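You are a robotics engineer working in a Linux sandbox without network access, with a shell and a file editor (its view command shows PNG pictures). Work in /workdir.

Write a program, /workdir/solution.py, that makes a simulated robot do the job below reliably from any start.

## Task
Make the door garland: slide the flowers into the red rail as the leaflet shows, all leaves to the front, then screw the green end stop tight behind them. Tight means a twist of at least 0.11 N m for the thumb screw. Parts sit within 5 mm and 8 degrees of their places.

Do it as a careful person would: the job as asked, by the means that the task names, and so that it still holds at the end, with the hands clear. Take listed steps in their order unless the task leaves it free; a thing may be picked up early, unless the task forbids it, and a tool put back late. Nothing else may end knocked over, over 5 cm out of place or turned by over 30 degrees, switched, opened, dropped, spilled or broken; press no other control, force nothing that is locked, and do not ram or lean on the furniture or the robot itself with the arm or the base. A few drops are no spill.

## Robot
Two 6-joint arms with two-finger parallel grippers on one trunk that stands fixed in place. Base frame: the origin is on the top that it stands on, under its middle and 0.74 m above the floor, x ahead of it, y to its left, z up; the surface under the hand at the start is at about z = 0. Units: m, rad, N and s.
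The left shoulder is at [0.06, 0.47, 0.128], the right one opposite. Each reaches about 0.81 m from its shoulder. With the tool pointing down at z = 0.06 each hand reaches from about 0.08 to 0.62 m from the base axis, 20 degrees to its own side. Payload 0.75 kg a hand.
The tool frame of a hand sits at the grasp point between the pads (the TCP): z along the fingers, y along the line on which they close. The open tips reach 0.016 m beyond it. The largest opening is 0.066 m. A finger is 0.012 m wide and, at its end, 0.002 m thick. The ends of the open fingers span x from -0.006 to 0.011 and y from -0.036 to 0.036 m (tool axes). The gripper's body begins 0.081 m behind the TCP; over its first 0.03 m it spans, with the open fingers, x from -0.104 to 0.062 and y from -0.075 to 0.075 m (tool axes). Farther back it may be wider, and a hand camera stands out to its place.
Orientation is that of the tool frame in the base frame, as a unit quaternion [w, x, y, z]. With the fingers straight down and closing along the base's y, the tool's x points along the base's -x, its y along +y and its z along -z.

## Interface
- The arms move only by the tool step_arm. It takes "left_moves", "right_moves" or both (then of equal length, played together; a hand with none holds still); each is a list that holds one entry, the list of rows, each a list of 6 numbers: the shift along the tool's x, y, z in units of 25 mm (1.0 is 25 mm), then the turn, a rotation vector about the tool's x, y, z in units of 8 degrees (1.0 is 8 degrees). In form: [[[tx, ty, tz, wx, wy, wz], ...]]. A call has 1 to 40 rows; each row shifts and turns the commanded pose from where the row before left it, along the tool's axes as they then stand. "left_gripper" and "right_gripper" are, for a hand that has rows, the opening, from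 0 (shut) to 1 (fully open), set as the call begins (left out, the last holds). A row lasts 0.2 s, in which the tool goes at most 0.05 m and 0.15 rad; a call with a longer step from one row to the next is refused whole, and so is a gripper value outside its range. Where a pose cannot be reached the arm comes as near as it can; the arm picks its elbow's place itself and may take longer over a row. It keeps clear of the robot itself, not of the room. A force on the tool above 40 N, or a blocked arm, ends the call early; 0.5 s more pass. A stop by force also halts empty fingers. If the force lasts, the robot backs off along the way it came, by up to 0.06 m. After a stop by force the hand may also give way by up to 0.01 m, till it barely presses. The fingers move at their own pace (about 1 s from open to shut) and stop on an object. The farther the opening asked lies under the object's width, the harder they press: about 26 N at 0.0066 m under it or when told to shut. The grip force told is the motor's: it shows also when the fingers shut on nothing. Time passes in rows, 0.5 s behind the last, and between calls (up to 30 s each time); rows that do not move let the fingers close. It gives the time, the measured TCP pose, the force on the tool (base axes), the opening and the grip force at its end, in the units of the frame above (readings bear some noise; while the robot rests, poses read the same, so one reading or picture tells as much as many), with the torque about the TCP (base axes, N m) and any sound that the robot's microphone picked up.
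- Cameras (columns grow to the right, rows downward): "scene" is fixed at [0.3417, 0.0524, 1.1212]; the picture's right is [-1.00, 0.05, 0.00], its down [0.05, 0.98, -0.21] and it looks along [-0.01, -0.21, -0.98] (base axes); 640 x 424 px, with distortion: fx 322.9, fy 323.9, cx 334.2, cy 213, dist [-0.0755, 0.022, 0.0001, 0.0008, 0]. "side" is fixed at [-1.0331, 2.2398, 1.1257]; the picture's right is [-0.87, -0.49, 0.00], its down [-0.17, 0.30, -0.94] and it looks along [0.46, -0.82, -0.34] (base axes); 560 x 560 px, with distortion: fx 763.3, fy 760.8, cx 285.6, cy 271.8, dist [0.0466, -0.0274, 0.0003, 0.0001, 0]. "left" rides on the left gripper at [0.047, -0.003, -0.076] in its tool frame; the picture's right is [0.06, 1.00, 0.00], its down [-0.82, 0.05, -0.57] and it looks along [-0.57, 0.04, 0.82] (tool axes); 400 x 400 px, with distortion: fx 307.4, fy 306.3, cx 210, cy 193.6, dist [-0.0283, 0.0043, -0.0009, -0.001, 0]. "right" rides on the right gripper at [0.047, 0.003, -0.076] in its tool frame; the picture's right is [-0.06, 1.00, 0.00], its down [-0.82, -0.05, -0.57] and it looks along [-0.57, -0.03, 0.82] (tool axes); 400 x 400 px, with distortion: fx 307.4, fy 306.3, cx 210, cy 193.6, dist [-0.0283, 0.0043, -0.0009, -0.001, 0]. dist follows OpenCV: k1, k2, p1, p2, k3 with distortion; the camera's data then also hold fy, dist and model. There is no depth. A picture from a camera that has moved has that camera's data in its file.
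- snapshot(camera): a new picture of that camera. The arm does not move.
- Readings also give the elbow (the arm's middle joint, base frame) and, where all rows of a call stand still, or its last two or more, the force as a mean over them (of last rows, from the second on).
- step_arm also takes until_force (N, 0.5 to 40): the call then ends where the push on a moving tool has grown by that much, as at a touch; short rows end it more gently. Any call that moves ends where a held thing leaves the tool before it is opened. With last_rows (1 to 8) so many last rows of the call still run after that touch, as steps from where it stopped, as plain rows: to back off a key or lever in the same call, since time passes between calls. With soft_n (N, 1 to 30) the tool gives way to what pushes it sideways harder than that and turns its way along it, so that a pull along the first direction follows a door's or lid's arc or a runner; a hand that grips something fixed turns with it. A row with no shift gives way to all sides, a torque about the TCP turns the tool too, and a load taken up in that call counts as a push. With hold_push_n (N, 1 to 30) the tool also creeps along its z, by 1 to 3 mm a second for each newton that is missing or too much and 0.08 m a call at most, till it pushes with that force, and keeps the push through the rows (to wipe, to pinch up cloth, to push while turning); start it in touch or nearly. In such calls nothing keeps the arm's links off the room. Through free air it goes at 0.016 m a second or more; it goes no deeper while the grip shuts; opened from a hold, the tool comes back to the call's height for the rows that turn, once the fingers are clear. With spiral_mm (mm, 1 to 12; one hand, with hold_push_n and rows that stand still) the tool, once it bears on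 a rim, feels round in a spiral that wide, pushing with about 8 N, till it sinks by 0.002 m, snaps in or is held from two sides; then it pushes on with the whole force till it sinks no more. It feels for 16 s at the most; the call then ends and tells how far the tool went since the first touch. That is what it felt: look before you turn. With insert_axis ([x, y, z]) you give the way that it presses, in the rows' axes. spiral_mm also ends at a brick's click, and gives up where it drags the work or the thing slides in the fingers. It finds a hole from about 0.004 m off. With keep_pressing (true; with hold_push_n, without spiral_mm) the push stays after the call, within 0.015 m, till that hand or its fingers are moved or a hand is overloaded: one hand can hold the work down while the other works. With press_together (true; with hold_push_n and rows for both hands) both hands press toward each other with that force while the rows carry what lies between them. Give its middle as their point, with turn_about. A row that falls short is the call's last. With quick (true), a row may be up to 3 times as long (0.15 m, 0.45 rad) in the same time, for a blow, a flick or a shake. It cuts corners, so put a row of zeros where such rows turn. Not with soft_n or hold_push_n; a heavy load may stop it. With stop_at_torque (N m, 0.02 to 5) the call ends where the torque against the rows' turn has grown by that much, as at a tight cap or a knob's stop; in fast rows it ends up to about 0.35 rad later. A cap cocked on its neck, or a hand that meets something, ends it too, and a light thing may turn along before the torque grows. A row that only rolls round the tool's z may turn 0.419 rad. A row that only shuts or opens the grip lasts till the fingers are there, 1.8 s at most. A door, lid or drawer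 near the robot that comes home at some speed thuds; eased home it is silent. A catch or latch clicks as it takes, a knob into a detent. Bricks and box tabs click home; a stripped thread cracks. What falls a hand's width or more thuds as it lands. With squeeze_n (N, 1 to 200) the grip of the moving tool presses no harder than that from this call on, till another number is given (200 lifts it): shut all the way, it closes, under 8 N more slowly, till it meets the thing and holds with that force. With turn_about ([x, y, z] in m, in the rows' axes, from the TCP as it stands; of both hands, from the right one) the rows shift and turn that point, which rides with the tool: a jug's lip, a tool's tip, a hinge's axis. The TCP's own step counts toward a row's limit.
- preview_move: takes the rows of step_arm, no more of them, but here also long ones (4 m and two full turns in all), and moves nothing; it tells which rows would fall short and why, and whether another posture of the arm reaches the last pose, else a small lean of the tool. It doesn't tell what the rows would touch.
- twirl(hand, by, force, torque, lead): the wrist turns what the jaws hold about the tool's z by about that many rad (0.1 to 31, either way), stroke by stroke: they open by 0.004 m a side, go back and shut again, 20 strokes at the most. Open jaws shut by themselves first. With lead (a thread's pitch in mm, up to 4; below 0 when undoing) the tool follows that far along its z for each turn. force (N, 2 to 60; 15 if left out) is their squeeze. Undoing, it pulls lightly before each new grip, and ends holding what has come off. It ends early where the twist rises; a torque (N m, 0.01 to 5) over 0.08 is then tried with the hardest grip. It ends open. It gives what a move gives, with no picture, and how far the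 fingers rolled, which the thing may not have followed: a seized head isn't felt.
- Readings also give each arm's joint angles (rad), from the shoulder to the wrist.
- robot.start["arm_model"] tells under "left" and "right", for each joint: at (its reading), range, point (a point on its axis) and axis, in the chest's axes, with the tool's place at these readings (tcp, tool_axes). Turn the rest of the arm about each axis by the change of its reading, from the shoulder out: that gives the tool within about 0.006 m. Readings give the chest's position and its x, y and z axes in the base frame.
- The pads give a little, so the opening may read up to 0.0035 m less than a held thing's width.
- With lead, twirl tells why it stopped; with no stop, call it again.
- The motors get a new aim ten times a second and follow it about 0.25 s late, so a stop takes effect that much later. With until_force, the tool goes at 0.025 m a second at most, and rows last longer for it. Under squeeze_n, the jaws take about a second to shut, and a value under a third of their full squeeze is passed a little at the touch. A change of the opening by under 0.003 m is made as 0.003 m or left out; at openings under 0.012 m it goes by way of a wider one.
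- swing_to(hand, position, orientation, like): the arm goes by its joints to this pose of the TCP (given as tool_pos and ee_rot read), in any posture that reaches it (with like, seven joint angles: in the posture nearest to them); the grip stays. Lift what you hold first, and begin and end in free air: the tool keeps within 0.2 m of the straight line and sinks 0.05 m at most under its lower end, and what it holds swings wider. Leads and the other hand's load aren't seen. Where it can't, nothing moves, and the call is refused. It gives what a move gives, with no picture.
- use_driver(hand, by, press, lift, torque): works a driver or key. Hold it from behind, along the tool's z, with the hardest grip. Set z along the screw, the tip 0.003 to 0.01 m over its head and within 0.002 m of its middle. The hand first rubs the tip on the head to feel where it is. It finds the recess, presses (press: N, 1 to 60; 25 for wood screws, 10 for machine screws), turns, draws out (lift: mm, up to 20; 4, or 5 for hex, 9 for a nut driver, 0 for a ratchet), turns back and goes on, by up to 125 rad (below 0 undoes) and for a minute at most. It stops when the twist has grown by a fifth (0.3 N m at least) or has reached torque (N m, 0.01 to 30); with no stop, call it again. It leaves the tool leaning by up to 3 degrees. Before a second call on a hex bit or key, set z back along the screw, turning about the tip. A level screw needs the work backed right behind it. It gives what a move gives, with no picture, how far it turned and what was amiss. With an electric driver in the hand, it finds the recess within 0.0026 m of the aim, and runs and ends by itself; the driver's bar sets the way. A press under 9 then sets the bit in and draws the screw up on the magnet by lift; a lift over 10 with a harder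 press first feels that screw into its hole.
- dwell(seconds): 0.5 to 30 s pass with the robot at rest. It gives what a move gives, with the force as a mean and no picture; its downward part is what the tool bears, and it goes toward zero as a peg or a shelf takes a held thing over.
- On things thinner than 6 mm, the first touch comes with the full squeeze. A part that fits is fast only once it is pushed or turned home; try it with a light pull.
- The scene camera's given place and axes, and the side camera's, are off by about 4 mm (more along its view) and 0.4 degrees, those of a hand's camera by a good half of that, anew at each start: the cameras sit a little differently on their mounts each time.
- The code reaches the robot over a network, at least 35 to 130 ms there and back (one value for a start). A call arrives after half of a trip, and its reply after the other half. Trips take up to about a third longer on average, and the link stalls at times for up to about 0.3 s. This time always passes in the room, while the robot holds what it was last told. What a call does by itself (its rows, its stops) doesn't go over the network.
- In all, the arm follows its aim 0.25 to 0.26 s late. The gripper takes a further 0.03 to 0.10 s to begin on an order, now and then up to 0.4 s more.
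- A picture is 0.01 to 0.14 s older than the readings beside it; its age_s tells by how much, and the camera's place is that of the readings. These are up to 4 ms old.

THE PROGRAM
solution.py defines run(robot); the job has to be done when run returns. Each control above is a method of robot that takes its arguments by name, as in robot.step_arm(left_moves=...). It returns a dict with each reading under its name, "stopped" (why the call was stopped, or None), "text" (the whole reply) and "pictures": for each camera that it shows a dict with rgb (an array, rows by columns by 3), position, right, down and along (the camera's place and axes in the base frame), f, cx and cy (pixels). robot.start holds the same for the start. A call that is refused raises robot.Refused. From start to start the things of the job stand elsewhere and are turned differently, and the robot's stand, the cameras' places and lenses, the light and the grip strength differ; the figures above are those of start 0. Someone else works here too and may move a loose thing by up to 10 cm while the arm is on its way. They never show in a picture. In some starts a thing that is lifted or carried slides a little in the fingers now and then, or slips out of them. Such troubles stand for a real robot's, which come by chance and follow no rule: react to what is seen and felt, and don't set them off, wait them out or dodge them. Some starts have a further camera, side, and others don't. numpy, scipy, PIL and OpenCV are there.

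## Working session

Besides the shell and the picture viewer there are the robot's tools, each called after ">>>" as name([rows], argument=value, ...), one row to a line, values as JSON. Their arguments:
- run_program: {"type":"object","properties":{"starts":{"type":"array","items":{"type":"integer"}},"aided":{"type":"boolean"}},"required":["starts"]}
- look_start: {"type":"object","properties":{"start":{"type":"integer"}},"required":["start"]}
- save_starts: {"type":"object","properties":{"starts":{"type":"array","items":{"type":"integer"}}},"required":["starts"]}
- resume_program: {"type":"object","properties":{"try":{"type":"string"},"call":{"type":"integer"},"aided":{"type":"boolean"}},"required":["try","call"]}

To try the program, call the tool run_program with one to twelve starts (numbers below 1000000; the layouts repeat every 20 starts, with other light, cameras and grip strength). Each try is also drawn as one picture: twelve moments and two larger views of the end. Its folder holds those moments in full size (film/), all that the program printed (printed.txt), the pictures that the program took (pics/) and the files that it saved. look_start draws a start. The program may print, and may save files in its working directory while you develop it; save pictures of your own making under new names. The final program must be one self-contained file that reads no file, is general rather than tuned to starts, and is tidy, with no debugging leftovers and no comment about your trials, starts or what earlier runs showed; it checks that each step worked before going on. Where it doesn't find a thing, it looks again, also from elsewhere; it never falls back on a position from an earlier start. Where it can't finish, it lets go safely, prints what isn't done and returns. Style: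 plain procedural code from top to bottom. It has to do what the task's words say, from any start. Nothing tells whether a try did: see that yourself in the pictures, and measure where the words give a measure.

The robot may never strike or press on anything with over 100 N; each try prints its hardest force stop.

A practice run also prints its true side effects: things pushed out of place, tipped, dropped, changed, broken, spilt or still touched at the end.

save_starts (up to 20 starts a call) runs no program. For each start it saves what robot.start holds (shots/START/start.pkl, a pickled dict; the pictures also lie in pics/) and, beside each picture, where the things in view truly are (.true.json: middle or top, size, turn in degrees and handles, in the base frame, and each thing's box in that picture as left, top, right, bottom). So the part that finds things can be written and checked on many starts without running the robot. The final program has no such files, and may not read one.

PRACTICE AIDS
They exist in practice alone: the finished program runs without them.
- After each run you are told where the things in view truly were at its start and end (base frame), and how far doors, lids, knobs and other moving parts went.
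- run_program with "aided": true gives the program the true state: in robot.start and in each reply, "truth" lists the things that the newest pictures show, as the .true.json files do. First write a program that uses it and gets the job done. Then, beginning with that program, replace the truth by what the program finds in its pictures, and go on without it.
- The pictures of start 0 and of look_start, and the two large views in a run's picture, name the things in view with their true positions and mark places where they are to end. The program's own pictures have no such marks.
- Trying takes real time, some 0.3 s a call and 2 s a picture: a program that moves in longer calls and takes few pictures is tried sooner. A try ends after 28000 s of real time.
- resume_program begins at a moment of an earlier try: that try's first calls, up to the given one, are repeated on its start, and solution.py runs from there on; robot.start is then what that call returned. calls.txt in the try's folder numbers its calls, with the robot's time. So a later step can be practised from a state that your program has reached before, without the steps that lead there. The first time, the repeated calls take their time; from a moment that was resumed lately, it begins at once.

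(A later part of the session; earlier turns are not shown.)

>>> run_program(starts=[94,95,96,97,98,100,102,103,104,105,199,219])

```text
start 94: the program ran to its end; ended at 1197 s after 664 calls; force stops 0; side effects: none; picture: runs/028_start94/film.png
truly, at the start (base frame, m): marigold slider middle [0.205, -0.113, 0.029], turned -124.0 degrees; jasmine slider middle [0.451, 0.298, 0.028], turned -13.0 degrees; marigold slider middle [0.389, -0.122, 0.029], turned 173.0 degrees; jasmine slider middle [0.204, -0.212, 0.016], turned 115.0 degrees; rose slider middle [0.433, 0.191, 0.029], turned 101.0 degrees; jasmine slider middle [0.467, -0.167, 0.028], turned -172.0 degrees; marigold slider middle [0.304, -0.431, 0.017], turned -14.0 degrees; jasmine slider middle [0.436, 0.071, 0.028], turned 38.0 degrees; marigold slider middle [0.465, -0.399, 0.017], turned 37.0 degrees; end stop middle [0.263, -0.298, 0.02], turned -82.0 degrees; thumb screw middle [0.333, -0.308, 0.04], turned 90.0 degrees; silk kerchief middle [0.362, 0.459, 0.026], its own corners [[0.254, 0.44, 0.064], [0.275, 0.555, 0.0], [0.502, 0.421, 0.001], [0.413, 0.335, 0.036]], 27% lying open; red tape gun middle [0.361, 0.663, 0.029], turned 2.0 degrees
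truly, at the end (base frame, m): marigold slider middle [0.286, 0.183, 0.035], turned -90.0 degrees; jasmine slider middle [0.318, -0.08, 0.034], turned -90.0 degrees; marigold slider middle [0.286, -0.043, 0.035], turned -90.0 degrees; jasmine slider middle [0.317, 0.146, 0.034], turned -90.0 degrees; rose slider middle [0.286, 0.033, 0.035], turned -90.0 degrees; jasmine slider middle [0.317, 0.07, 0.034], turned -90.0 degrees; marigold slider middle [0.286, 0.108, 0.035], turned -90.0 degrees; jasmine slider middle [0.318, -0.005, 0.034], turned 90.0 degrees; marigold slider middle [0.285, -0.118, 0.035], turned -90.0 degrees; end stop middle [0.318, -0.161, 0.025], turned 90.0 degrees; thumb screw middle [0.318, -0.161, 0.039], turned 91.0 degrees; silk kerchief middle [0.362, 0.459, 0.026], its own corners [[0.254, 0.44, 0.064], [0.275, 0.555, 0.0], [0.502, 0.421, 0.001], [0.413, 0.335, 0.036]], 27% lying open; garland rail middle [0.324, 0.013, 0.019], turned -90.0 degrees; red tape gun middle [0.361, 0.663, 0.029], turned 2.0 degrees; door garland board middle [0.353, -0.027, 0.017], turned -90.0 degrees
The garland is made and its screw is tight.

start 95: the program ran to its end; ended at 1191 s after 662 calls; force stops 0; side effects: none; picture: runs/028_start95/film.png
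truly, at the start (base frame, m): marigold slider middle [0.235, -0.039, 0.029], turned -53.0 degrees; jasmine slider middle [0.528, 0.291, 0.016], turned 64.0 degrees; marigold slider middle [0.404, -0.042, 0.029], turned -177.0 degrees; jasmine slider middle [0.489, -0.382, 0.016], turned -128.0 degrees; rose slider middle [0.375, 0.267, 0.029], turned -88.0 degrees; jasmine slider middle [0.468, 0.213, 0.028], turned 85.0 degrees; marigold slider middle [0.422, -0.182, 0.029], turned 20.0 degrees; jasmine slider middle [0.423, 0.079, 0.028], turned -68.0 degrees; marigold slider middle [0.401, -0.389, 0.017], turned 81.0 degrees; end stop middle [0.263, -0.298, 0.02], turned -82.0 degrees; thumb screw middle [0.333, -0.308, 0.04], turned 90.0 degrees; garland rail middle [0.324, 0.012, 0.019], turned -90.0 degrees; door garland board middle [0.353, -0.028, 0.017], turned -90.0 degrees; door garland leaflet middle [0.626, -0.042, 0.133], turned -90.0 degrees
truly, at the end (base frame, m): marigold slider middle [0.285, 0.183, 0.035], turned -90.0 degrees; jasmine slider middle [0.319, -0.08, 0.034], turned 91.0 degrees; marigold slider middle [0.286, -0.043, 0.035], turned -89.0 degrees; jasmine slider middle [0.318, 0.146, 0.034], turned 90.0 degrees; rose slider middle [0.286, 0.033, 0.035], turned -89.0 degrees; jasmine slider middle [0.318, -0.005, 0.034], turned 91.0 degrees; marigold slider middle [0.285, 0.108, 0.035], turned -90.0 degrees; jasmine slider middle [0.319, 0.071, 0.034], turned 90.0 degrees; marigold slider middle [0.286, -0.118, 0.035], turned -89.0 degrees; end stop middle [0.319, -0.16, 0.025], turned 90.0 degrees; thumb screw middle [0.319, -0.161, 0.039], turned 83.0 degrees; silk kerchief middle [0.362, 0.459, 0.026], its own corners [[0.254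, 0.44, 0.064], [0.275, 0.555, 0.0], [0.502, 0.421, 0.001], [0.413, 0.335, 0.036]], 27% lying open; red tape gun middle [0.361, 0.663, 0.029], turned 2.0 degrees; garland rail middle [0.325, 0.013, 0.019], turned -90.0 degrees; door garland board middle [0.353, -0.027, 0.017], turned -90.0 degrees
The garland is made and its screw is tight.

start 96: the program ran to its end; ended at 1161 s after 685 calls; force stops 0; side effects: none; picture: runs/028_start96/film.png
truly, at the start (base frame, m): marigold slider middle [0.552, -0.337, 0.017], turned 32.0 degrees; jasmine slider middle [0.505, 0.283, 0.016], turned 115.0 degrees; marigold slider middle [0.191, -0.122, 0.02], turned -89.0 degrees; jasmine slider middle [0.439, -0.342, 0.028], turned -111.0 degrees; rose slider middle [0.435, 0.001, 0.029], turned 58.0 degrees; jasmine slider middle [0.26, -0.185, 0.028], turned -120.0 degrees; marigold slider middle [0.19, -0.345, 0.017], turned 39.0 degrees; jasmine slider middle [0.469, -0.221, 0.028], turned -7.0 degrees; marigold slider middle [0.422, -0.098, 0.029], turned -90.0 degrees; end stop middle [0.263, -0.298, 0.02], turned -82.0 degrees; thumb screw middle [0.333, -0.308, 0.04], turned 90.0 degrees; garland rail middle [0.324, 0.012, 0.019], turned -90.0 degrees; door garland board middle [0.353, -0.028, 0.017], turned -90.0 degrees; door garland leaflet middle [0.618, -0.045, 0.133], turned -86.0 degrees
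truly, at the end (base frame, m): marigold slider middle [0.284, -0.12, 0.035], turned -89.0 degrees; jasmine slider middle [0.316, -0.082, 0.034], turned 90.0 degrees; marigold slider middle [0.284, -0.045, 0.035], turned -90.0 degrees; jasmine slider middle [0.316, 0.068, 0.034], turned 90.0 degrees; rose slider middle [0.284, 0.031, 0.035], turned -90.0 degrees; jasmine slider middle [0.316, 0.143, 0.034], turned 90.0 degrees; marigold slider middle [0.284, 0.106, 0.035], turned -90.0 degrees; jasmine slider middle [0.316, -0.007, 0.034], turned 90.0 degrees; marigold slider middle [0.284, 0.181, 0.035], turned -90.0 degrees; end stop middle [0.317, -0.163, 0.025], turned 90.0 degrees; thumb screw middle [0.316, -0.163, 0.039], turned 76.0 degrees; silk kerchief middle [0.363, 0.459, 0.026], its own corners [[0.255, 0.44, 0.064], [0.275, 0.555, 0.0], [0.503, 0.421, 0.001], [0.413, 0.335, 0.036]], 27% lying open; red tape gun middle [0.362, 0.663, 0.029], turned 2.0 degrees; garland rail middle [0.323, 0.011, 0.019], turned -90.0 degrees; door garland board middle [0.352, -0.029, 0.017], turned -90.0 degrees
The garland is made and its screw is tight.

start 97: the program ran to its end; ended at 1141 s after 646 calls; force stops 0; side effects: none; picture: runs/028_start97/film.png
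truly, at the start (base frame, m): marigold slider middle [0.177, -0.138, 0.029], turned -11.0 degrees; jasmine slider middle [0.416, 0.211, 0.028], turned -109.0 degrees; marigold slider middle [0.385, 0.047, 0.029], turned 99.0 degrees; jasmine slider middle [0.278, -0.389, 0.016], turned 105.0 degrees; rose slider middle [0.342, 0.184, 0.029], turned 9.0 degrees; jasmine slider middle [0.325, -0.253, 0.028], turned 77.0 degrees; marigold slider middle [0.463, -0.324, 0.018], turned -78.0 degrees; jasmine slider middle [0.405, -0.179, 0.028], turned -149.0 degrees; marigold slider middle [0.383, -0.099, 0.029], turned 111.0 degrees; end stop middle [0.202, -0.31, 0.02], turned 148.0 degrees; thumb screw middle [0.283, -0.308, 0.04], turned 90.0 degrees; garland rail middle [0.274, 0.012, 0.019], turned -90.0 degrees; door garland board middle [0.303, -0.028, 0.017], turned -90.0 degrees; door garland leaflet middle [0.562, -0.025, 0.133], turned -86.0 degrees; silk kerchief middle [0.313, 0.459, 0.026], its own corners [[0.205, 0.44, 0.064], [0.225, 0.555, 0.0], [0.453, 0.421, 0.001], [0.363, 0.335, 0.036]], 27% lying open
truly, at the end (base frame, m): marigold slider middle [0.237, 0.187, 0.035], turned -90.0 degrees; jasmine slider middle [0.269, -0.076, 0.034], turned -90.0 degrees; marigold slider middle [0.237, -0.039, 0.035], turned -90.0 degrees; jasmine slider middle [0.269, 0.149, 0.034], turned 90.0 degrees; rose slider middle [0.237, 0.036, 0.035], turned -90.0 degrees; jasmine slider middle [0.27, 0.074, 0.034], turned 90.0 degrees; marigold slider middle [0.237, 0.112, 0.035], turned -90.0 degrees; jasmine slider middle [0.269, -0.001, 0.034], turned 90.0 degrees; marigold slider middle [0.237, -0.115, 0.035], turned -88.0 degrees; end stop middle [0.269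, -0.157, 0.025], turned 91.0 degrees; thumb screw middle [0.27, -0.157, 0.039], turned 70.0 degrees; silk kerchief middle [0.313, 0.459, 0.026], its own corners [[0.205, 0.44, 0.064], [0.225, 0.555, 0.0], [0.453, 0.421, 0.001], [0.363, 0.335, 0.036]], 27% lying open; red tape gun middle [0.312, 0.663, 0.029], turned 2.0 degrees; garland rail middle [0.276, 0.017, 0.019], turned -90.0 degrees; door garland board middle [0.304, -0.023, 0.017], turned -90.0 degrees
The garland is made and its screw is tight.

start 98: the program ran to its end; ended at 1432 s after 765 calls; force stops 0; side effects: none; picture: runs/028_start98/film.png
truly, at the start (base frame, m): marigold slider middle [0.188, -0.18, 0.02], turned -103.0 degrees; jasmine slider middle [0.391, 0.319, 0.014], turned 178.0 degrees; marigold slider middle [0.43, 0.011, 0.029], turned -102.0 degrees; jasmine slider middle [0.529, -0.308, 0.016], turned 33.0 degrees; rose slider middle [0.428, 0.135, 0.029], turned 17.0 degrees; jasmine slider middle [0.376, -0.438, 0.016], turned -55.0 degrees; marigold slider middle [0.422, -0.238, 0.029], turned -90.0 degrees; jasmine slider middle [0.507, 0.23, 0.014], turned 83.0 degrees; marigold slider middle [0.422, -0.098, 0.029], turned -90.0 degrees; end stop middle [0.248, -0.28, 0.02], turned 155.0 degrees; thumb screw middle [0.322, -0.259, 0.025], turned -95.0 degrees; garland rail middle [0.324, 0.012, 0.019], turned -90.0 degrees; door garland board middle [0.353, -0.028, 0.017], turned -90.0 degrees; door garland leaflet middle [0.615, -0.019, 0.133], turned -94.0 degrees; silk kerchief middle [0.362, 0.459, 0.026], its own corners [[0.254, 0.44, 0.064], [0.275, 0.555, 0.0], [0.502, 0.421, 0.001], [0.413, 0.335, 0.036]], 27% lying open
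truly, at the end (base frame, m): marigold slider middle [0.285, 0.184, 0.035], turned -90.0 degrees; jasmine slider middle [0.317, -0.08, 0.034], turned -90.0 degrees; marigold slider middle [0.284, -0.042, 0.035], turned -90.0 degrees; jasmine slider middle [0.318, 0.146, 0.034], turned -90.0 degrees; rose slider middle [0.285, 0.033, 0.035], turned -90.0 degrees; jasmine slider middle [0.318, 0.071, 0.034], turned -90.0 degrees; marigold slider middle [0.285, 0.108, 0.035], turned -90.0 degrees; jasmine slider middle [0.317, -0.005, 0.034], turned 90.0 degrees; marigold slider middle [0.285, -0.118, 0.035], turned -90.0 degrees; end stop middle [0.317, -0.16, 0.025], turned 90.0 degrees; thumb screw middle [0.317, -0.161, 0.039], turned 113.0 degrees; silk kerchief middle [0.362, 0.459, 0.025], its own corners [[0.255, 0.44, 0.064], [0.275, 0.555, 0.0], [0.502, 0.421, 0.001], [0.408, 0.334, 0.036]], 27% lying open; red tape gun middle [0.361, 0.663, 0.029], turned 2.0 degrees; garland rail middle [0.324, 0.013, 0.019], turned -90.0 degrees; door garland board middle [0.353, -0.027, 0.017], turned -90.0 degrees
Looking again, since the jasmine is not to be seen in the fingers
The garland is made and its screw is tight.

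start 100: the program ran to its end; ended at 1241 s after 714 calls; force stops 0; side effects: none; picture: runs/028_start100/film.png
truly, at the start (base frame, m): marigold slider middle [0.176, -0.293, 0.017], turned -148.0 degrees; jasmine slider middle [0.506, 0.307, 0.014], turned 132.0 degrees; marigold slider middle [0.422, 0.042, 0.029], turned -90.0 degrees; jasmine slider middle [0.443, -0.117, 0.028], turned -91.0 degrees; rose slider middle [0.422, 0.182, 0.029], turned -90.0 degrees; jasmine slider middle [0.247, -0.039, 0.028], turned -91.0 degrees; marigold slider middle [0.457, -0.415, 0.017], turned -7.0 degrees; jasmine slider middle [0.462, 0.1, 0.028], turned -55.0 degrees; marigold slider middle [0.38, -0.126, 0.029], turned -1.0 degrees; end stop middle [0.263, -0.298, 0.02], turned -82.0 degrees; thumb screw middle [0.34, -0.278, 0.025], turned 151.0 degrees; garland rail middle [0.324, 0.012, 0.019], turned -90.0 degrees; door garland board middle [0.353, -0.028, 0.017], turned -90.0 degrees; door garland leaflet middle [0.609, -0.003, 0.133], turned -90.0 degrees; silk kerchief middle [0.362, 0.459, 0.026], its own corners [[0.254, 0.44, 0.064], [0.275, 0.555, 0.0], [0.502, 0.421, 0.001], [0.413, 0.335, 0.036]], 27% lying open
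truly, at the end (base frame, m): marigold slider middle [0.286, 0.184, 0.035], turned -90.0 degrees; jasmine slider middle [0.318, -0.079, 0.034], turned -90.0 degrees; marigold slider middle [0.285, -0.042, 0.035], turned -90.0 degrees; jasmine slider middle [0.318, 0.071, 0.034], turned -90.0 degrees; rose slider middle [0.285, 0.033, 0.035], turned -90.0 degrees; jasmine slider middle [0.319, 0.146, 0.034], turned -90.0 degrees; marigold slider middle [0.286, 0.109, 0.035], turned -90.0 degrees; jasmine slider middle [0.318, -0.004, 0.034], turned 91.0 degrees; marigold slider middle [0.286, -0.117, 0.035], turned -90.0 degrees; end stop middle [0.318, -0.16, 0.025], turned -90.0 degrees; thumb screw middle [0.318, -0.16, 0.039], turned 53.0 degrees; silk kerchief middle [0.362, 0.459, 0.026], its own corners [[0.254, 0.44, 0.064], [0.275, 0.555, 0.0], [0.502, 0.421, 0.001], [0.413, 0.335, 0.036]], 27% lying open; garland rail middle [0.324, 0.014, 0.019], turned -90.0 degrees; red tape gun middle [0.361, 0.663, 0.029], turned 2.0 degrees; door garland board middle [0.353, -0.026, 0.017], turned -90.0 degrees
The garland is made and its screw is tight.

start 102: the program ran to its end; ended at 1431 s after 790 calls; force stops 0; side effects: none; picture: runs/028_start102/film.png
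truly, at the start (base frame, m): marigold slider middle [0.414, -0.278, 0.029], turned 129.0 degrees; jasmine slider middle [0.428, 0.286, 0.028], turned 37.0 degrees; marigold slider middle [0.436, 0.002, 0.029], turned 25.0 degrees; jasmine slider middle [0.271, -0.382, 0.014], turned 139.0 degrees; rose slider middle [0.575, 0.252, 0.017], turned 104.0 degrees; jasmine slider middle [0.39, 0.118, 0.028], turned 173.0 degrees; marigold slider middle [0.252, -0.133, 0.029], turned -165.0 degrees; jasmine slider middle [0.365, 0.242, 0.028], turned -9.0 degrees; marigold slider middle [0.414, -0.163, 0.029], turned 35.0 degrees; end stop middle [0.263, -0.298, 0.02], turned -82.0 degrees; thumb screw middle [0.318, -0.28, 0.025], turned 164.0 degrees; garland rail middle [0.324, 0.012, 0.019], turned -90.0 degrees; door garland board middle [0.353, -0.028, 0.017], turned -90.0 degrees; door garland leaflet middle [0.611, -0.053, 0.133], turned -90.0 degrees; silk kerchief middle [0.362, 0.459, 0.026], its own corners [[0.254, 0.44, 0.064], [0.275, 0.555, 0.0], [0.502, 0.421, 0.001], [0.413, 0.335, 0.036]], 27% lying open
truly, at the end (base frame, m): marigold slider middle [0.284, 0.182, 0.035], turned -90.0 degrees; jasmine slider middle [0.319, -0.006, 0.034], turned 90.0 degrees; marigold slider middle [0.286, -0.045, 0.035], turned -89.0 degrees; jasmine slider middle [0.319, -0.082, 0.034], turned 91.0 degrees; rose slider middle [0.285, 0.031, 0.035], turned -90.0 degrees; jasmine slider middle [0.318, 0.144, 0.034], turned -90.0 degrees; marigold slider middle [0.285, 0.106, 0.035], turned -89.0 degrees; jasmine slider middle [0.318, 0.069, 0.034], turned 90.0 degrees; marigold slider middle [0.286, -0.12, 0.035], turned -89.0 degrees; end stop middle [0.318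, -0.163, 0.025], turned -89.0 degrees; thumb screw middle [0.318, -0.162, 0.039], turned 91.0 degrees; silk kerchief middle [0.362, 0.459, 0.026], its own corners [[0.254, 0.44, 0.064], [0.275, 0.555, 0.0], [0.502, 0.421, 0.001], [0.413, 0.335, 0.036]], 27% lying open; garland rail middle [0.324, 0.012, 0.019], turned -90.0 degrees; red tape gun middle [0.361, 0.663, 0.029], turned 2.0 degrees; door garland board middle [0.353, -0.028, 0.017], turned -90.0 degrees
The garland is made and its screw is tight.

start 103: the program ran to its end; ended at 1292 s after 738 calls; force stops 0; side effects: none; picture: runs/028_start103/film.png
truly, at the start (base frame, m): marigold slider middle [0.195, -0.328, 0.017], turned 172.0 degrees; jasmine slider middle [0.348, 0.245, 0.028], turned -114.0 degrees; marigold slider middle [0.539, -0.3, 0.017], turned 45.0 degrees; jasmine slider middle [0.198, -0.189, 0.014], turned 54.0 degrees; rose slider middle [0.422, 0.182, 0.029], turned -90.0 degrees; jasmine slider middle [0.435, 0.264, 0.028], turned 45.0 degrees; marigold slider middle [0.375, -0.417, 0.017], turned -68.0 degrees; jasmine slider middle [0.396, 0.109, 0.028], turned -132.0 degrees; marigold slider middle [0.418, -0.083, 0.029], turned -74.0 degrees; end stop middle [0.263, -0.298, 0.02], turned -82.0 degrees; thumb screw middle [0.309, -0.313, 0.024], turned 176.0 degrees; silk kerchief middle [0.363, 0.459, 0.026], its own corners [[0.255, 0.44, 0.064], [0.275, 0.555, 0.0], [0.503, 0.421, 0.001], [0.413, 0.335, 0.036]], 27% lying open; red tape gun middle [0.362, 0.663, 0.029], turned 2.0 degrees; door garland board middle [0.353, -0.028, 0.017], turned -90.0 degrees; garland rail middle [0.324, 0.012, 0.019], turned -90.0 degrees; brown carton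 right top flap middle [0.42, 0.864, 0.004], turned to -0.0 degrees (shut 90.0, open 0.0)
truly, at the end (base frame, m): marigold slider middle [0.286, 0.183, 0.035], turned -90.0 degrees; jasmine slider middle [0.318, 0.07, 0.034], turned -90.0 degrees; marigold slider middle [0.285, -0.043, 0.035], turned -90.0 degrees; jasmine slider middle [0.317, -0.08, 0.034], turned 90.0 degrees; rose slider middle [0.286, 0.032, 0.035], turned -90.0 degrees; jasmine slider middle [0.317, -0.005, 0.034], turned -90.0 degrees; marigold slider middle [0.285, 0.108, 0.035], turned -90.0 degrees; jasmine slider middle [0.319, 0.145, 0.034], turned 90.0 degrees; marigold slider middle [0.285, -0.118, 0.035], turned -90.0 degrees; end stop middle [0.318, -0.162, 0.025], turned -90.0 degrees; thumb screw middle [0.317, -0.161, 0.039], turned 66.0 degrees; silk kerchief middle [0.363, 0.459, 0.026], its own corners [[0.255, 0.44, 0.064], [0.275, 0.555, 0.0], [0.503, 0.421, 0.001], [0.413, 0.335, 0.036]], 27% lying open; red tape gun middle [0.362, 0.663, 0.029], turned 2.0 degrees; garland rail middle [0.324, 0.013, 0.019], turned -90.0 degrees; door garland board middle [0.353, -0.027, 0.017], turned -90.0 degrees
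truly, parts that move: brown carton right top flap turns from 90 (shut) to 0 (open) degrees: -0 at the start, -0 to -0 on the way, -0 at the end
Looking again, since a thing is no longer where it was
The garland is made and its screw is tight.

start 104: the program ran to its end; ended at 1522 s after 833 calls; force stops 0; side effects: none; picture: runs/028_start104/film.png
truly, at the start (base frame, m): marigold slider middle [0.454, -0.039, 0.029], turned 16.0 degrees; jasmine slider middle [0.443, 0.289, 0.028], turned -32.0 degrees; marigold slider middle [0.398, 0.086, 0.029], turned 171.0 degrees; jasmine slider middle [0.508, -0.324, 0.014], turned 48.0 degrees; rose slider middle [0.43, 0.189, 0.029], turned -80.0 degrees; jasmine slider middle [0.247, -0.029, 0.028], turned 153.0 degrees; marigold slider middle [0.422, -0.238, 0.029], turned -90.0 degrees; jasmine slider middle [0.531, 0.315, 0.016], turned 6.0 degrees; marigold slider middle [0.222, -0.16, 0.029], turned -4.0 degrees; end stop middle [0.286, -0.286, 0.02], turned -100.0 degrees; thumb screw middle [0.333, -0.308, 0.04], turned 90.0 degrees; garland rail middle [0.324, 0.012, 0.019], turned -90.0 degrees; door garland board middle [0.353, -0.028, 0.017], turned -90.0 degrees; door garland leaflet middle [0.621, -0.045, 0.133], turned -93.0 degrees; silk kerchief middle [0.362, 0.459, 0.026], its own corners [[0.254, 0.44, 0.064], [0.275, 0.555, 0.0], [0.502, 0.421, 0.001], [0.413, 0.335, 0.036]], 27% lying open
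truly, at the end (base frame, m): marigold slider middle [0.285, -0.118, 0.035], turned -90.0 degrees; jasmine slider middle [0.317, 0.07, 0.034], turned 90.0 degrees; marigold slider middle [0.285, -0.043, 0.035], turned -90.0 degrees; jasmine slider middle [0.318, -0.081, 0.034], turned -90.0 degrees; rose slider middle [0.284, 0.032, 0.035], turned -90.0 degrees; jasmine slider middle [0.317, 0.145, 0.034], turned -90.0 degrees; marigold slider middle [0.284, 0.107, 0.035], turned -90.0 degrees; jasmine slider middle [0.317, -0.006, 0.034], turned -90.0 degrees; marigold slider middle [0.284, 0.183, 0.035], turned -90.0 degrees; end stop middle [0.317, -0.162, 0.025], turned -89.0 degrees; thumb screw middle [0.317, -0.162, 0.039], turned 73.0 degrees; silk kerchief middle [0.362, 0.459, 0.026], its own corners [[0.254, 0.44, 0.064], [0.275, 0.555, 0.0], [0.502, 0.421, 0.001], [0.413, 0.335, 0.036]], 27% lying open; red tape gun middle [0.361, 0.663, 0.029], turned 2.0 degrees; garland rail middle [0.324, 0.013, 0.019], turned -90.0 degrees; door garland board middle [0.352, -0.028, 0.017], turned -90.0 degrees
Looking again, since a thing is no longer where it was
Looking again, since the fingers missed the jasmine
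The garland is made and its screw is tight.

start 105: the program ran to its end; ended at 1228 s after 672 calls; force stops 0; side effects: none; picture: runs/028_start105/film.png
truly, at the start (base frame, m): marigold slider middle [0.498, -0.286, 0.018], turned -91.0 degrees; jasmine slider middle [0.376, 0.298, 0.028], turned 112.0 degrees; marigold slider middle [0.422, 0.042, 0.029], turned -90.0 degrees; jasmine slider middle [0.442, -0.385, 0.016], turned 8.0 degrees; rose slider middle [0.422, 0.182, 0.029], turned -90.0 degrees; jasmine slider middle [0.45, -0.189, 0.028], turned 48.0 degrees; marigold slider middle [0.347, -0.402, 0.016], turned -35.0 degrees; jasmine slider middle [0.248, -0.03, 0.028], turned -145.0 degrees; marigold slider middle [0.422, -0.098, 0.029], turned -90.0 degrees; end stop middle [0.245, -0.267, 0.02], turned 20.0 degrees; thumb screw middle [0.325, -0.276, 0.025], turned 68.0 degrees; garland rail middle [0.324, 0.012, 0.019], turned -90.0 degrees; door garland board middle [0.353, -0.028, 0.017], turned -90.0 degrees; door garland leaflet middle [0.616, -0.032, 0.133], turned -89.0 degrees
truly, at the end (base frame, m): marigold slider middle [0.285, -0.118, 0.035], turned -89.0 degrees; jasmine slider middle [0.318, -0.08, 0.034], turned 90.0 degrees; marigold slider middle [0.285, -0.043, 0.035], turned -90.0 degrees; jasmine slider middle [0.317, 0.145, 0.034], turned -90.0 degrees; rose slider middle [0.284, 0.033, 0.035], turned -90.0 degrees; jasmine slider middle [0.318, -0.005, 0.034], turned 90.0 degrees; marigold slider middle [0.285, 0.108, 0.035], turned -90.0 degrees; jasmine slider middle [0.317, 0.07, 0.034], turned -90.0 degrees; marigold slider middle [0.285, 0.183, 0.035], turned -90.0 degrees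; end stop middle [0.317, -0.162, 0.025], turned 90.0 degrees; thumb screw middle [0.318, -0.161, 0.039], turned 70.0 degrees; silk kerchief middle [0.362, 0.459, 0.026], its own corners [[0.254, 0.44, 0.064], [0.275, 0.555, 0.0], [0.502, 0.421, 0.001], [0.413, 0.335, 0.036]], 27% lying open; garland rail middle [0.324, 0.013, 0.019], turned -90.0 degrees; door garland board middle [0.353, -0.027, 0.017], turned -90.0 degrees
The garland is made and its screw is tight.

start 199: the program ran to its end; ended at 1566 s after 898 calls; force stops 0; side effects: none; picture: runs/028_start199/film.png
truly, at the start (base frame, m): marigold slider middle [0.52, -0.327, 0.017], turned 6.0 degrees; jasmine slider middle [0.524, 0.229, 0.016], turned -37.0 degrees; marigold slider middle [0.395, 0.03, 0.029], turned 171.0 degrees; jasmine slider middle [0.409, -0.178, 0.028], turned 139.0 degrees; rose slider middle [0.379, 0.278, 0.029], turned -83.0 degrees; jasmine slider middle [0.376, -0.257, 0.028], turned 92.0 degrees; marigold slider middle [0.174, -0.125, 0.01], turned -16.0 degrees; jasmine slider middle [0.502, 0.291, 0.016], turned 131.0 degrees; marigold slider middle [0.425, -0.061, 0.029], turned -93.0 degrees; end stop middle [0.263, -0.298, 0.02], turned -82.0 degrees; thumb screw middle [0.333, -0.308, 0.04], turned 90.0 degrees; garland rail middle [0.324, 0.012, 0.019], turned -90.0 degrees; door garland board middle [0.353, -0.028, 0.017], turned -90.0 degrees; door garland leaflet middle [0.609, -0.022, 0.133], turned -90.0 degrees
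truly, at the end (base frame, m): marigold slider middle [0.29, 0.205, 0.035], turned -90.0 degrees; jasmine slider middle [0.321, 0.017, 0.034], turned 90.0 degrees; marigold slider middle [0.289, 0.13, 0.035], turned -90.0 degrees; jasmine slider middle [0.321, 0.092, 0.034], turned 90.0 degrees; rose slider middle [0.289, 0.054, 0.035], turned -90.0 degrees; jasmine slider middle [0.322, 0.167, 0.034], turned -90.0 degrees; marigold slider middle [0.288, -0.021, 0.035], turned -91.0 degrees; jasmine slider middle [0.32, -0.059, 0.034], turned 89.0 degrees; marigold slider middle [0.287, -0.096, 0.035], turned -91.0 degrees; end stop middle [0.319, -0.139, 0.025], turned 89.0 degrees; thumb screw middle [0.319, -0.139, 0.039], turned 53.0 degrees; silk kerchief middle [0.363, 0.459, 0.026], its own corners [[0.255, 0.44, 0.064], [0.275, 0.555, 0.0], [0.503, 0.421, 0.001], [0.413, 0.335, 0.036]], 27% lying open; red tape gun middle [0.362, 0.663, 0.029], turned 2.0 degrees; garland rail middle [0.327, 0.035, 0.019], turned -91.0 degrees
Looking again, since a thing is no longer where it was
Looking again, since the right arm was stopped: stopped in row 29 (right hand): the held thing left the tool; the commanded pose is now the measured one
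Looking again, since the right arm was stopped: stopped in row 33 (right hand): the held thing left the tool; the commanded pose is now the measured one
The garland is made and its screw is tight.

start 219: the program ran to its end; ended at 1209 s after 715 calls; force stops 0; side effects: none; picture: runs/028_start219/film.png
truly, at the start (base frame, m): marigold slider middle [0.52, -0.327, 0.017], turned 6.0 degrees; jasmine slider middle [0.524, 0.229, 0.016], turned -37.0 degrees; marigold slider middle [0.395, 0.03, 0.029], turned 171.0 degrees; jasmine slider middle [0.409, -0.178, 0.028], turned 139.0 degrees; rose slider middle [0.379, 0.278, 0.029], turned -83.0 degrees; jasmine slider middle [0.376, -0.257, 0.028], turned 92.0 degrees; marigold slider middle [0.174, -0.125, 0.01], turned -16.0 degrees; jasmine slider middle [0.502, 0.291, 0.016], turned 131.0 degrees; marigold slider middle [0.425, -0.061, 0.029], turned -93.0 degrees; end stop middle [0.263, -0.298, 0.02], turned -82.0 degrees; thumb screw middle [0.333, -0.308, 0.04], turned 90.0 degrees; garland rail middle [0.324, 0.012, 0.019], turned -90.0 degrees; door garland board middle [0.353, -0.028, 0.017], turned -90.0 degrees; door garland leaflet middle [0.609, -0.022, 0.133], turned -90.0 degrees; silk kerchief middle [0.363, 0.459, 0.026], its own corners [[0.255, 0.44, 0.064], [0.275, 0.555, 0.0], [0.503, 0.421, 0.001], [0.413, 0.335, 0.036]], 27% lying open
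truly, at the end (base frame, m): marigold slider middle [0.285, -0.12, 0.035], turned -89.0 degrees; jasmine slider middle [0.318, -0.006, 0.034], turned -90.0 degrees; marigold slider middle [0.286, 0.107, 0.035], turned -90.0 degrees; jasmine slider middle [0.318, 0.069, 0.034], turned 90.0 degrees; rose slider middle [0.285, 0.032, 0.035], turned -90.0 degrees; jasmine slider middle [0.319, 0.145, 0.034], turned -90.0 degrees; marigold slider middle [0.285, -0.043, 0.035], turned -90.0 degrees; jasmine slider middle [0.318, -0.081, 0.034], turned -90.0 degrees; marigold slider middle [0.286, 0.182, 0.035], turned -90.0 degrees; end stop middle [0.317, -0.162, 0.025], turned -89.0 degrees; thumb screw middle [0.317, -0.162, 0.039], turned 109.0 degrees; silk kerchief middle [0.363, 0.459, 0.026], its own corners [[0.255, 0.44, 0.064], [0.275, 0.555, 0.0], [0.503, 0.421, 0.001], [0.413, 0.335, 0.036]], 27% lying open; garland rail middle [0.324, 0.012, 0.019], turned -90.0 degrees; red tape gun middle [0.362, 0.663, 0.029], turned 2.0 degrees
The garland is made and its screw is tight.
```

```bash
cd /workdir; ls runs/028_start199 runs/028_start199/film; ls runs/028_start199/pics | wc -l; cat src/80_job.py
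```

```text
runs/028_start199:
calls.txt
film
film.png
pics
printed.txt
solution.py

runs/028_start199/film:
00_0s.png
01_84s.png
02_172s.png
03_340s.png
04_582s.png
05_694s.png
06_811s.png
07_966s.png
08_1168s.png
09_1386s.png
10_1475s.png
11_1566s.png
360
# ---------------------------------------------------------------- the job

TWIST = 0.2  # N m, with a margin over the 0.11 that counts as tight


def rail_in(view):
    """The rail's frame as a picture shows it; the rail has a little play in its blocks."""
    others = placed_models(S["loose"] + S["fixed"] + load_in(view)) + [(BOARD_PARTS[2:], S["board"])]
    spread = [0.001, 0.001, 0.0003, 0.001, 0.001, 0.004]
    pose, found, _ = fit([view], RAIL_PARTS, S["board"], spread, reaches=(5, 3, 3), spacing=3, others=others)
    LOG('rail', found=found, at=step_between(S["board"], pose, np.zeros(3)))
    return pose if found > 0.4 else S["rail"]


def bay_poses(kind):
    """The poses of a thing, in the rail's frame, at which it is to be let go."""
    if kind == GOLD:
        return [frame([0, 0, RAIL_FLOOR], turn(yaw * DEG * Z)) for yaw in ALL_ROUND]
    place = [0, -0.0005 if kind == GREEN else 0.002, RAIL_FLOOR]
    return [frame(place, turn(yaw * Z)) for yaw in ([0, math.pi] if kind in (WHITE, GREEN) else [0])]


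def stands_in_rail(thing, first, last, play=0.002):
    """Whether a flower or the stop stands square on the rail's floor, between two places along it."""
    pose = inverse(S["rail"]) @ thing["pose"]
    x, y, z = pose[:3, 3]
    square = abs(pose[0, 0]) if thing["kind"] in (WHITE, GREEN) else pose[0, 0]
    return (first < y < last and abs(x) < play and abs(z - RAIL_FLOOR) < 0.0025
            and square > math.cos(5 * DEG) and tilt_of(pose) < 5 * DEG)


def is_seated(thing):
    """Whether a flower stands in the rail, the stop over the screw hole, or the screw in the stop."""
    if thing["kind"] == GOLD:
        x, y, z = apply(inverse(S["rail"]), thing["pose"][:3, 3])
        upright = tilt_of(thing["pose"]) < 10 * DEG
        return upright and math.hypot(x, y) < 0.004 and z < RAIL_FLOOR + 0.006 and not thing.get("spins idly")
    return stands_in_rail(thing, -0.0035, 0.0035) if thing["kind"] == GREEN else stands_in_rail(thing, -0.005, 0.36)


def hover_over_bay(goal, height):
    """Holds the load over its place till it sits still in the fingers. Returns the tool's pose for that place,
    or None if the load has turned so far that the hand would not fit there."""
    held = S["held"]
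    travel("right", shifted(S["board"] @ goal @ inverse(held["hold"]), (height + 0.014) * Z))
    for attempt in range(3):
        before = held["hold"]
        S["rail"] = rail_in(look_at_load("right"))
        change = step_between(before, held["hold"], np.zeros(3))
        pose = S["rail"] @ goal @ inverse(held["hold"])
        if visit("right", pose, held["width"], S["loose"] + S["fixed"])[0] == math.inf:
            return None
        if attempt and np.linalg.norm(change[:3]) < 0.001 and np.linalg.norm(change[3:]) < 2 * DEG:
            break
        go("right", [shifted(pose, (height + 0.003) * Z)], 0.05)
        settle("right", shifted(pose, height * Z), held["hold"][:3, 3], 0.0008, 3, Z)
    return pose


def find_stop(view):
    """Finds the end stop anew in the open end. If it has been upset, it has to be set in again."""
    stop, others = S["fixed"][-1], S["loose"] + S["fixed"][:-1] + load_in(view)
    free_pixels(view, others)
    if overlap([view], KINDS[GREEN]["parts"], stop["pose"])[1] < 200:
        return stop
    guesses = [stop["pose"]] + [S["rail"] @ frame([0, y * MM, RAIL_FLOOR]) for y in (5, 2, -2, -6, -10)]
    fits = [judged([view], GREEN, guess, placed_models(others)) for guess in guesses]
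    limits = -0.012, 0.007, 0.003
    seen = max(fits, key=lambda thing: thing["quality"] + 0.15 * stands_in_rail(thing, *limits))
    LOG('stop', q=seen["quality"], gain=seen["gain"], at=(inverse(S["rail"]) @ seen["pose"])[:3, 3], tilt=tilt_of(seen["pose"]))
    if seen["quality"] < 0.35 or not stands_in_rail(seen, *limits):
        S["fixed"].pop()
        raise Setback("the end stop is out of its place")
    stop.update(seen)
    return stop


def lower_tip(tip, height):
    """Brings a point of the tool straight down to a height; returns why it was stopped, or None."""
    drop = apply(tool("right"), tip)[2] - height
    return move("right", [shifted(tool("right"), -drop * Z)], 0.03)


def aim_tip(tip, axes, place, within, tries):
    """Brings a point of the tool to a place from just above it."""
    pose = frame(place - axes @ tip, axes)
    go("right", [shifted(pose, 0.002 * Z)], 0.03)
    settle("right", pose, tip, within, tries, Z)


def set_on_thread(tip, axes):
    """Leads the screw, and the stop with it, over the rail's thread and lowers it; tells whether it landed there.
    A tip that has missed the stop's hole shows by the screw giving way in the fingers."""
    thread, before = apply(S["rail"], RAIL_FLOOR * Z), S["held"]["hold"]
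    for _ in range(6):
        aim_tip(tip, axes, thread + 0.004 * Z, 0.0005, 4)
        for _ in range(3):
            off = apply(tool("right"), tip) - thread
            if off[2] > 0.0002 and np.linalg.norm(off[:2]) < 0.0025:
                lower_tip(tip, thread[2] - 0.001)
        look_at_load("right", hidden_parts=1)
        LOG('thread', off=(apply(tool("right"), tip) - thread) * 1e3, gave=1e3 * math.dist(before[:3, 3], S["held"]["hold"][:3, 3]))
        if math.dist(before[:3, 3], S["held"]["hold"][:3, 3]) > 0.008:
            return False
        if math.dist(apply(tool("right"), tip)[:2], thread[:2]) < 0.0025:
            return True
    return False


def lower_screw(goal):
    """Feels the held screw into the stop's hole and sets it on the thread; tells whether it went in.
    Where the tip lands on the stop instead, its height is known, and so its place along the line of sight."""
    held = S["held"]
    axes, tip = (S["rail"] @ goal @ inverse(held["hold"]))[:3, :3], held["hold"][:3, 3]
    view = look("right")
    for _ in range(8):
        mouth = apply(find_stop(view)["pose"], STOP_HEIGHT * Z)
        aim_tip(tip, axes, mouth + 0.002 * Z, 0.0004, 6)
        stopped = lower_tip(tip, mouth[2] - 0.0045)
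        view = look("right")
        depth = mouth[2] - apply(view["tool"], tip)[2]
        LOG('touch', depth=depth, off=apply(view["tool"], tip) - mouth)
        if depth > 0.0024 and not stopped:
            return set_on_thread(tip, axes)
        landed = on_level(view, seen_at(view, apply(view["tool"], tip)), mouth[2])
        tip = (tip + apply(inverse(view["tool"]), landed)) / 2
        go("right", [shifted(tool("right"), 0.012 * Z)], 0.04)
        before = held["hold"]
        view = look_at_load("right")
        if np.linalg.norm(held["hold"][:3, 3] - before[:3, 3]) > 0.0015:
            axes, tip = (S["rail"] @ goal @ inverse(held["hold"]))[:3, :3], held["hold"][:3, 3]
    return False


def seat(plan):
    """Takes the held thing to the open end of the rail and sets it in."""
    held, goal = S["held"], inverse(S["board"]) @ plan["goal"]
    pose = hover_over_bay(goal, 0.024 if held["kind"] == GOLD else 0.011)
    if pose is None:
        return put_down("right")
    if held["kind"] == GOLD:
        expect(lower_screw(goal), "the screw did not go into its hole")
        held["thing"]["spins idly"] = False
    else:
        go("right", [shifted(pose, 0.007 * Z)], 0.03)
        settle("right", shifted(pose, 0.0055 * Z), held["hold"][:3, 3], tries=4, slack=Z)
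        go("right", [shifted(pose, 0.0005 * Z)], 0.03)
    S["rail"] = rail_in(let_go("right"))


def board_moved(pose):
    return max(math.dist(apply(pose, corner), apply(S["board"], corner)) for corner in BOARD_PARTS[0]["points"])


def watch_board():
    """Takes an overview. The board lies loose: if it has been shifted, the rail has gone with it,
    and the arms have to find their bearings anew."""
    view = overview()
    pose, found = fit_board(view, S["board"])
    LOG('board', far=board_moved(pose), found=found)
    if found > 0.5 and board_moved(pose) < 0.003:
        return view
    for hand in HANDS:
        park(hand)
    view = overview()
    pose = find_board(view)
    expect(pose is not None, "the board is not to be seen")
    LOG('board2', far=board_moved(pose))
    if board_moved(pose) > 0.003:
        shift = pose @ inverse(S["board"])
        for thing in S["fixed"]:
            thing["pose"] = shift @ thing["pose"]
        S.update(board=pose, rail=shift @ S["rail"], stale=True)
        forget_sightings()
    return view


def next_step(kind):
    """Does one step towards having a thing of this kind in the open end; returns the thing once it is there."""
    view = watch_board()
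    if S["stale"]:
        survey()
    else:
        check_places(view)
    mine = [thing for thing in S["loose"] if thing["kind"] == kind]
    expect(mine, f"no {KINDS[kind]['name']} was found")
    seated = [thing for thing in mine if is_under_lips(thing)] + [thing for thing in mine if is_seated(thing)]
    blocking = [thing for thing in S["loose"] if in_lane(thing["kind"], thing["pose"]) and not is_under_lips(thing)]
    goals = [S["board"] @ pose for pose in bay_poses(kind)]

    def effort(thing):
        cost, plan = plan_delivery(thing, goals)
        far = math.dist(thing["pose"][:3, 3], shoulder("right"))
        return cost + 5 * far + 3 * tilt_of(thing["pose"]) - 20 * any(thing is other for other in blocking), plan, thing

    _, plan, thing = (0, None, seated[0]) if seated else min(map(effort, mine), key=lambda entry: entry[0])
    blocking = [other for other in blocking if other is not thing]
    if blocking:
        relay(blocking[0])
    elif seated:
        return thing
    elif not plan:
        relay(thing)
    elif take(plan):
        seat(plan)
    return None


def pusher_at(thing, y):
    """The pose of the nearly shut fingers behind a flower at this place along the rail."""
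    pitch = -20 - 125 * max(0.0, y - 0.15)
    behind = 0.014 if thing["kind"] == WHITE else 0.0155
    return S["rail"] @ frame([0, y - behind, 0.028], down(90 * DEG, pitch * DEG)) @ frame([0.0016, 0, -TIP])


def push(thing, y, end):
    """Pushes a flower along the rail from y to end, draws back and looks where it has got to."""
    set_grip("right", 0.004, rest=0)
    start = pusher_at(thing, y - 0.012)
    travel("right", shifted(start, 0.02 * Z))
    go("right", [start], 0.05)
    settle("right", pusher_at(thing, y - 0.008), (0, 0, TIP), 0.001, 3, S["rail"][:3, 1])
    if end - y > 0.02:
        steps = np.linspace(y, end - 0.012, 2 + int((end - y) / 0.05))[1:]
        go("right", [pusher_at(thing, step) for step in steps], 0.06)
    go("right", [pusher_at(thing, end - 0.003)], 0.03)
    settle("right", pusher_at(thing, end), (0, 0, TIP), 0.0012, 2)
    go("right", [shifted(pusher_at(thing, end - back), up * Z) for back, up in ((0.012, 0.005), (0.02, 0.035))], 0.08)
    set_grip("right", FULL_OPENING, rest=0)
    for back, up in ((0.02, 0.055), (0.05, 0.09)):
        go("right", [shifted(pusher_at(thing, end - back), up * Z)], 0.03)
        view = look("right")
        S["rail"] = rail_in(view)
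        seen = flower_in_rail([view], len(S["fixed"]), max(y - 0.005, end - 0.06))
        if seen:
            return thing.update(seen)
    raise Setback("a flower did not slide along the rail")


def slide_home(thing):
    """Slides a flower under the lips and then as far as it goes; tells whether it was seen to get there."""
    end, more = place_of(len(S["fixed"])), 0.0
    for _ in range(5):
        y = apply(inverse(S["rail"]), thing["pose"][:3, 3])[1]
        if more and y > end - 0.0015 - more:
            return True
        if y < 0.025 and end > 0.05:
            push(thing, y, 0.04)
        else:
            push(thing, min(y, end), end + more)
            more += 0.0007
    return False


def grasp_at(y):
    """The pose of the fingers on both sides of a flower's head at this place along the rail."""
    return S["rail"] @ frame([0, y, RAIL_FLOOR + 0.017], down(90 * DEG)) @ frame([-PAD, 0, -TIP])


def close_up():
    """Work on the screw can shake the flowers back. Looks at the last one and, if need be, shoves the row home
    again by its head; tells whether it was seen to be home."""
    last = len(ORDER) - 1
    for attempt in range(4):
        try:
            set_grip("right", FULL_OPENING, rest=0)
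            travel("right", backed(grasp_at(place_of(last)), HOVER + 0.008 * attempt))
            view = look("right")
            S["rail"] = rail_in(view)
            seen = flower_in_rail([view], last, place_of(last) - 0.008)
            expect(seen, "the last flower is not to be seen")
            y = apply(inverse(S["rail"]), seen["pose"][:3, 3])[1]
            LOG('row', y=y * 1e3)
            if y > place_of(last):
                return True
            set_grip("right", 0.05, rest=0)
            arrive("right", grasp_at(y), -Z, (PAD, 0, TIP))
            set_grip("right", 0, rest=8, squeeze_n=SOFT_GRIP)
            go("right", [grasp_at(place_of(last) + 0.004)], 0.03)
            set_grip("right", 0.05, rest=4)
            go("right", [backed(tool("right"), HOVER)], 0.05)
        except (Setback, S["robot"].Refused) as trouble:
            recover(trouble)
    return False


def tighten(screw):
    """Turns the screw down stroke by stroke; tells whether it got tight. Fingers that slip round the knob would
    drag the light rail along, so they grip as hard as they can and a stroke ends where the twist is reached."""
    spot = apply(S["rail"], (RAIL_FLOOR + 0.032 + TIP) * Z)
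    roll = readings_for("right", frame(spot, down(90 * DEG)))[5]
    pose = frame(spot, down(90 * DEG + roll + 2.6))
    set_grip("right", 0.038, rest=0)
    travel("right", backed(pose, HOVER))
    arrive("right", pose, -Z, (0, 0, TIP))
    for _ in range(18):
        set_grip("right", 0, rest=5, squeeze_n=200)
        expect(abs(opening("right") - 0.0244) < 0.003, "the fingers missed the screw's knob")
        q = read_joints("right")
        stroke = [q + [0, 0, 0, 0, 0, 0.06 * row] for row in range(1, 39)]
        stopped = follow("right", stroke, touching=True, stop_at_torque=TWIST)
        tight = stopped and read_joints("right")[5] - q[5] < 0.3
        set_grip("right", 0.036, rest=3)
        expect(not stopped or "torque grew" in stopped, f"the right arm was stopped: {stopped}")
        if tight:
            break
        if read_joints("right")[5] > 0.3:
            go("right", [pose], 0.16)
        settle("right", frame(spot, tool("right")[:3, :3]), (0, 0, TIP), tries=4)
    go("right", [backed(tool("right"), HOVER)], 0.05)
    screw["spins idly"] = not tight
    return tight


def make_garland():
    """Gets one part after the other into its place for good, with a limited number of goes at each."""
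    goes = [16] * len(STEPS) + [0]
    while goes[len(S["fixed"])]:
        goes[len(S["fixed"])] -= 1
        kind = STEPS[len(S["fixed"])]
        try:
            thing = next_step(kind)
            if thing and kind == GOLD:
                close_up()
            if thing and (kind == GREEN or (tighten(thing) if kind == GOLD else slide_home(thing))):
                S["loose"] = [other for other in S["loose"] if other is not thing]
                S["fixed"].append(thing)
                S["setbacks"] = 0
        except (Setback, S["robot"].Refused) as trouble:
            recover(trouble)


def find_the_work():
    for hand in HANDS:
        move(hand, [PARK[hand]], 0.22)
    for _ in range(3):
        view = overview()
        S["board"] = S["rail"] = find_board(view)
        if S["board"] is not None:
            S["leaflet"] = find_leaflet(view)
            return True
    return False


def run(robot):
    start_arms(robot)
    start_cameras()
    S.update(loose=[], fixed=[], tried=[], held=None, stale=True, surveys=0, setbacks=0)
    S["clutter"] = np.zeros(FIELD_SIZE[::-1])
    if not find_the_work():
        print("Not done: the board with the rail was not found.")
        return
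    make_garland()
    left = [KINDS[kind]["name"] for kind in STEPS[len(S["fixed"]):]]
    if not left and not close_up():
        left = ["pushing the flowers all the way home"]
    for hand in HANDS:
        move(hand, route(hand, PARK[hand], 0.2) or [lifted(tool(hand))], 0.2)
    print("Not done: " + ", ".join(left) if left else "The garland is made and its screw is tight.")
```

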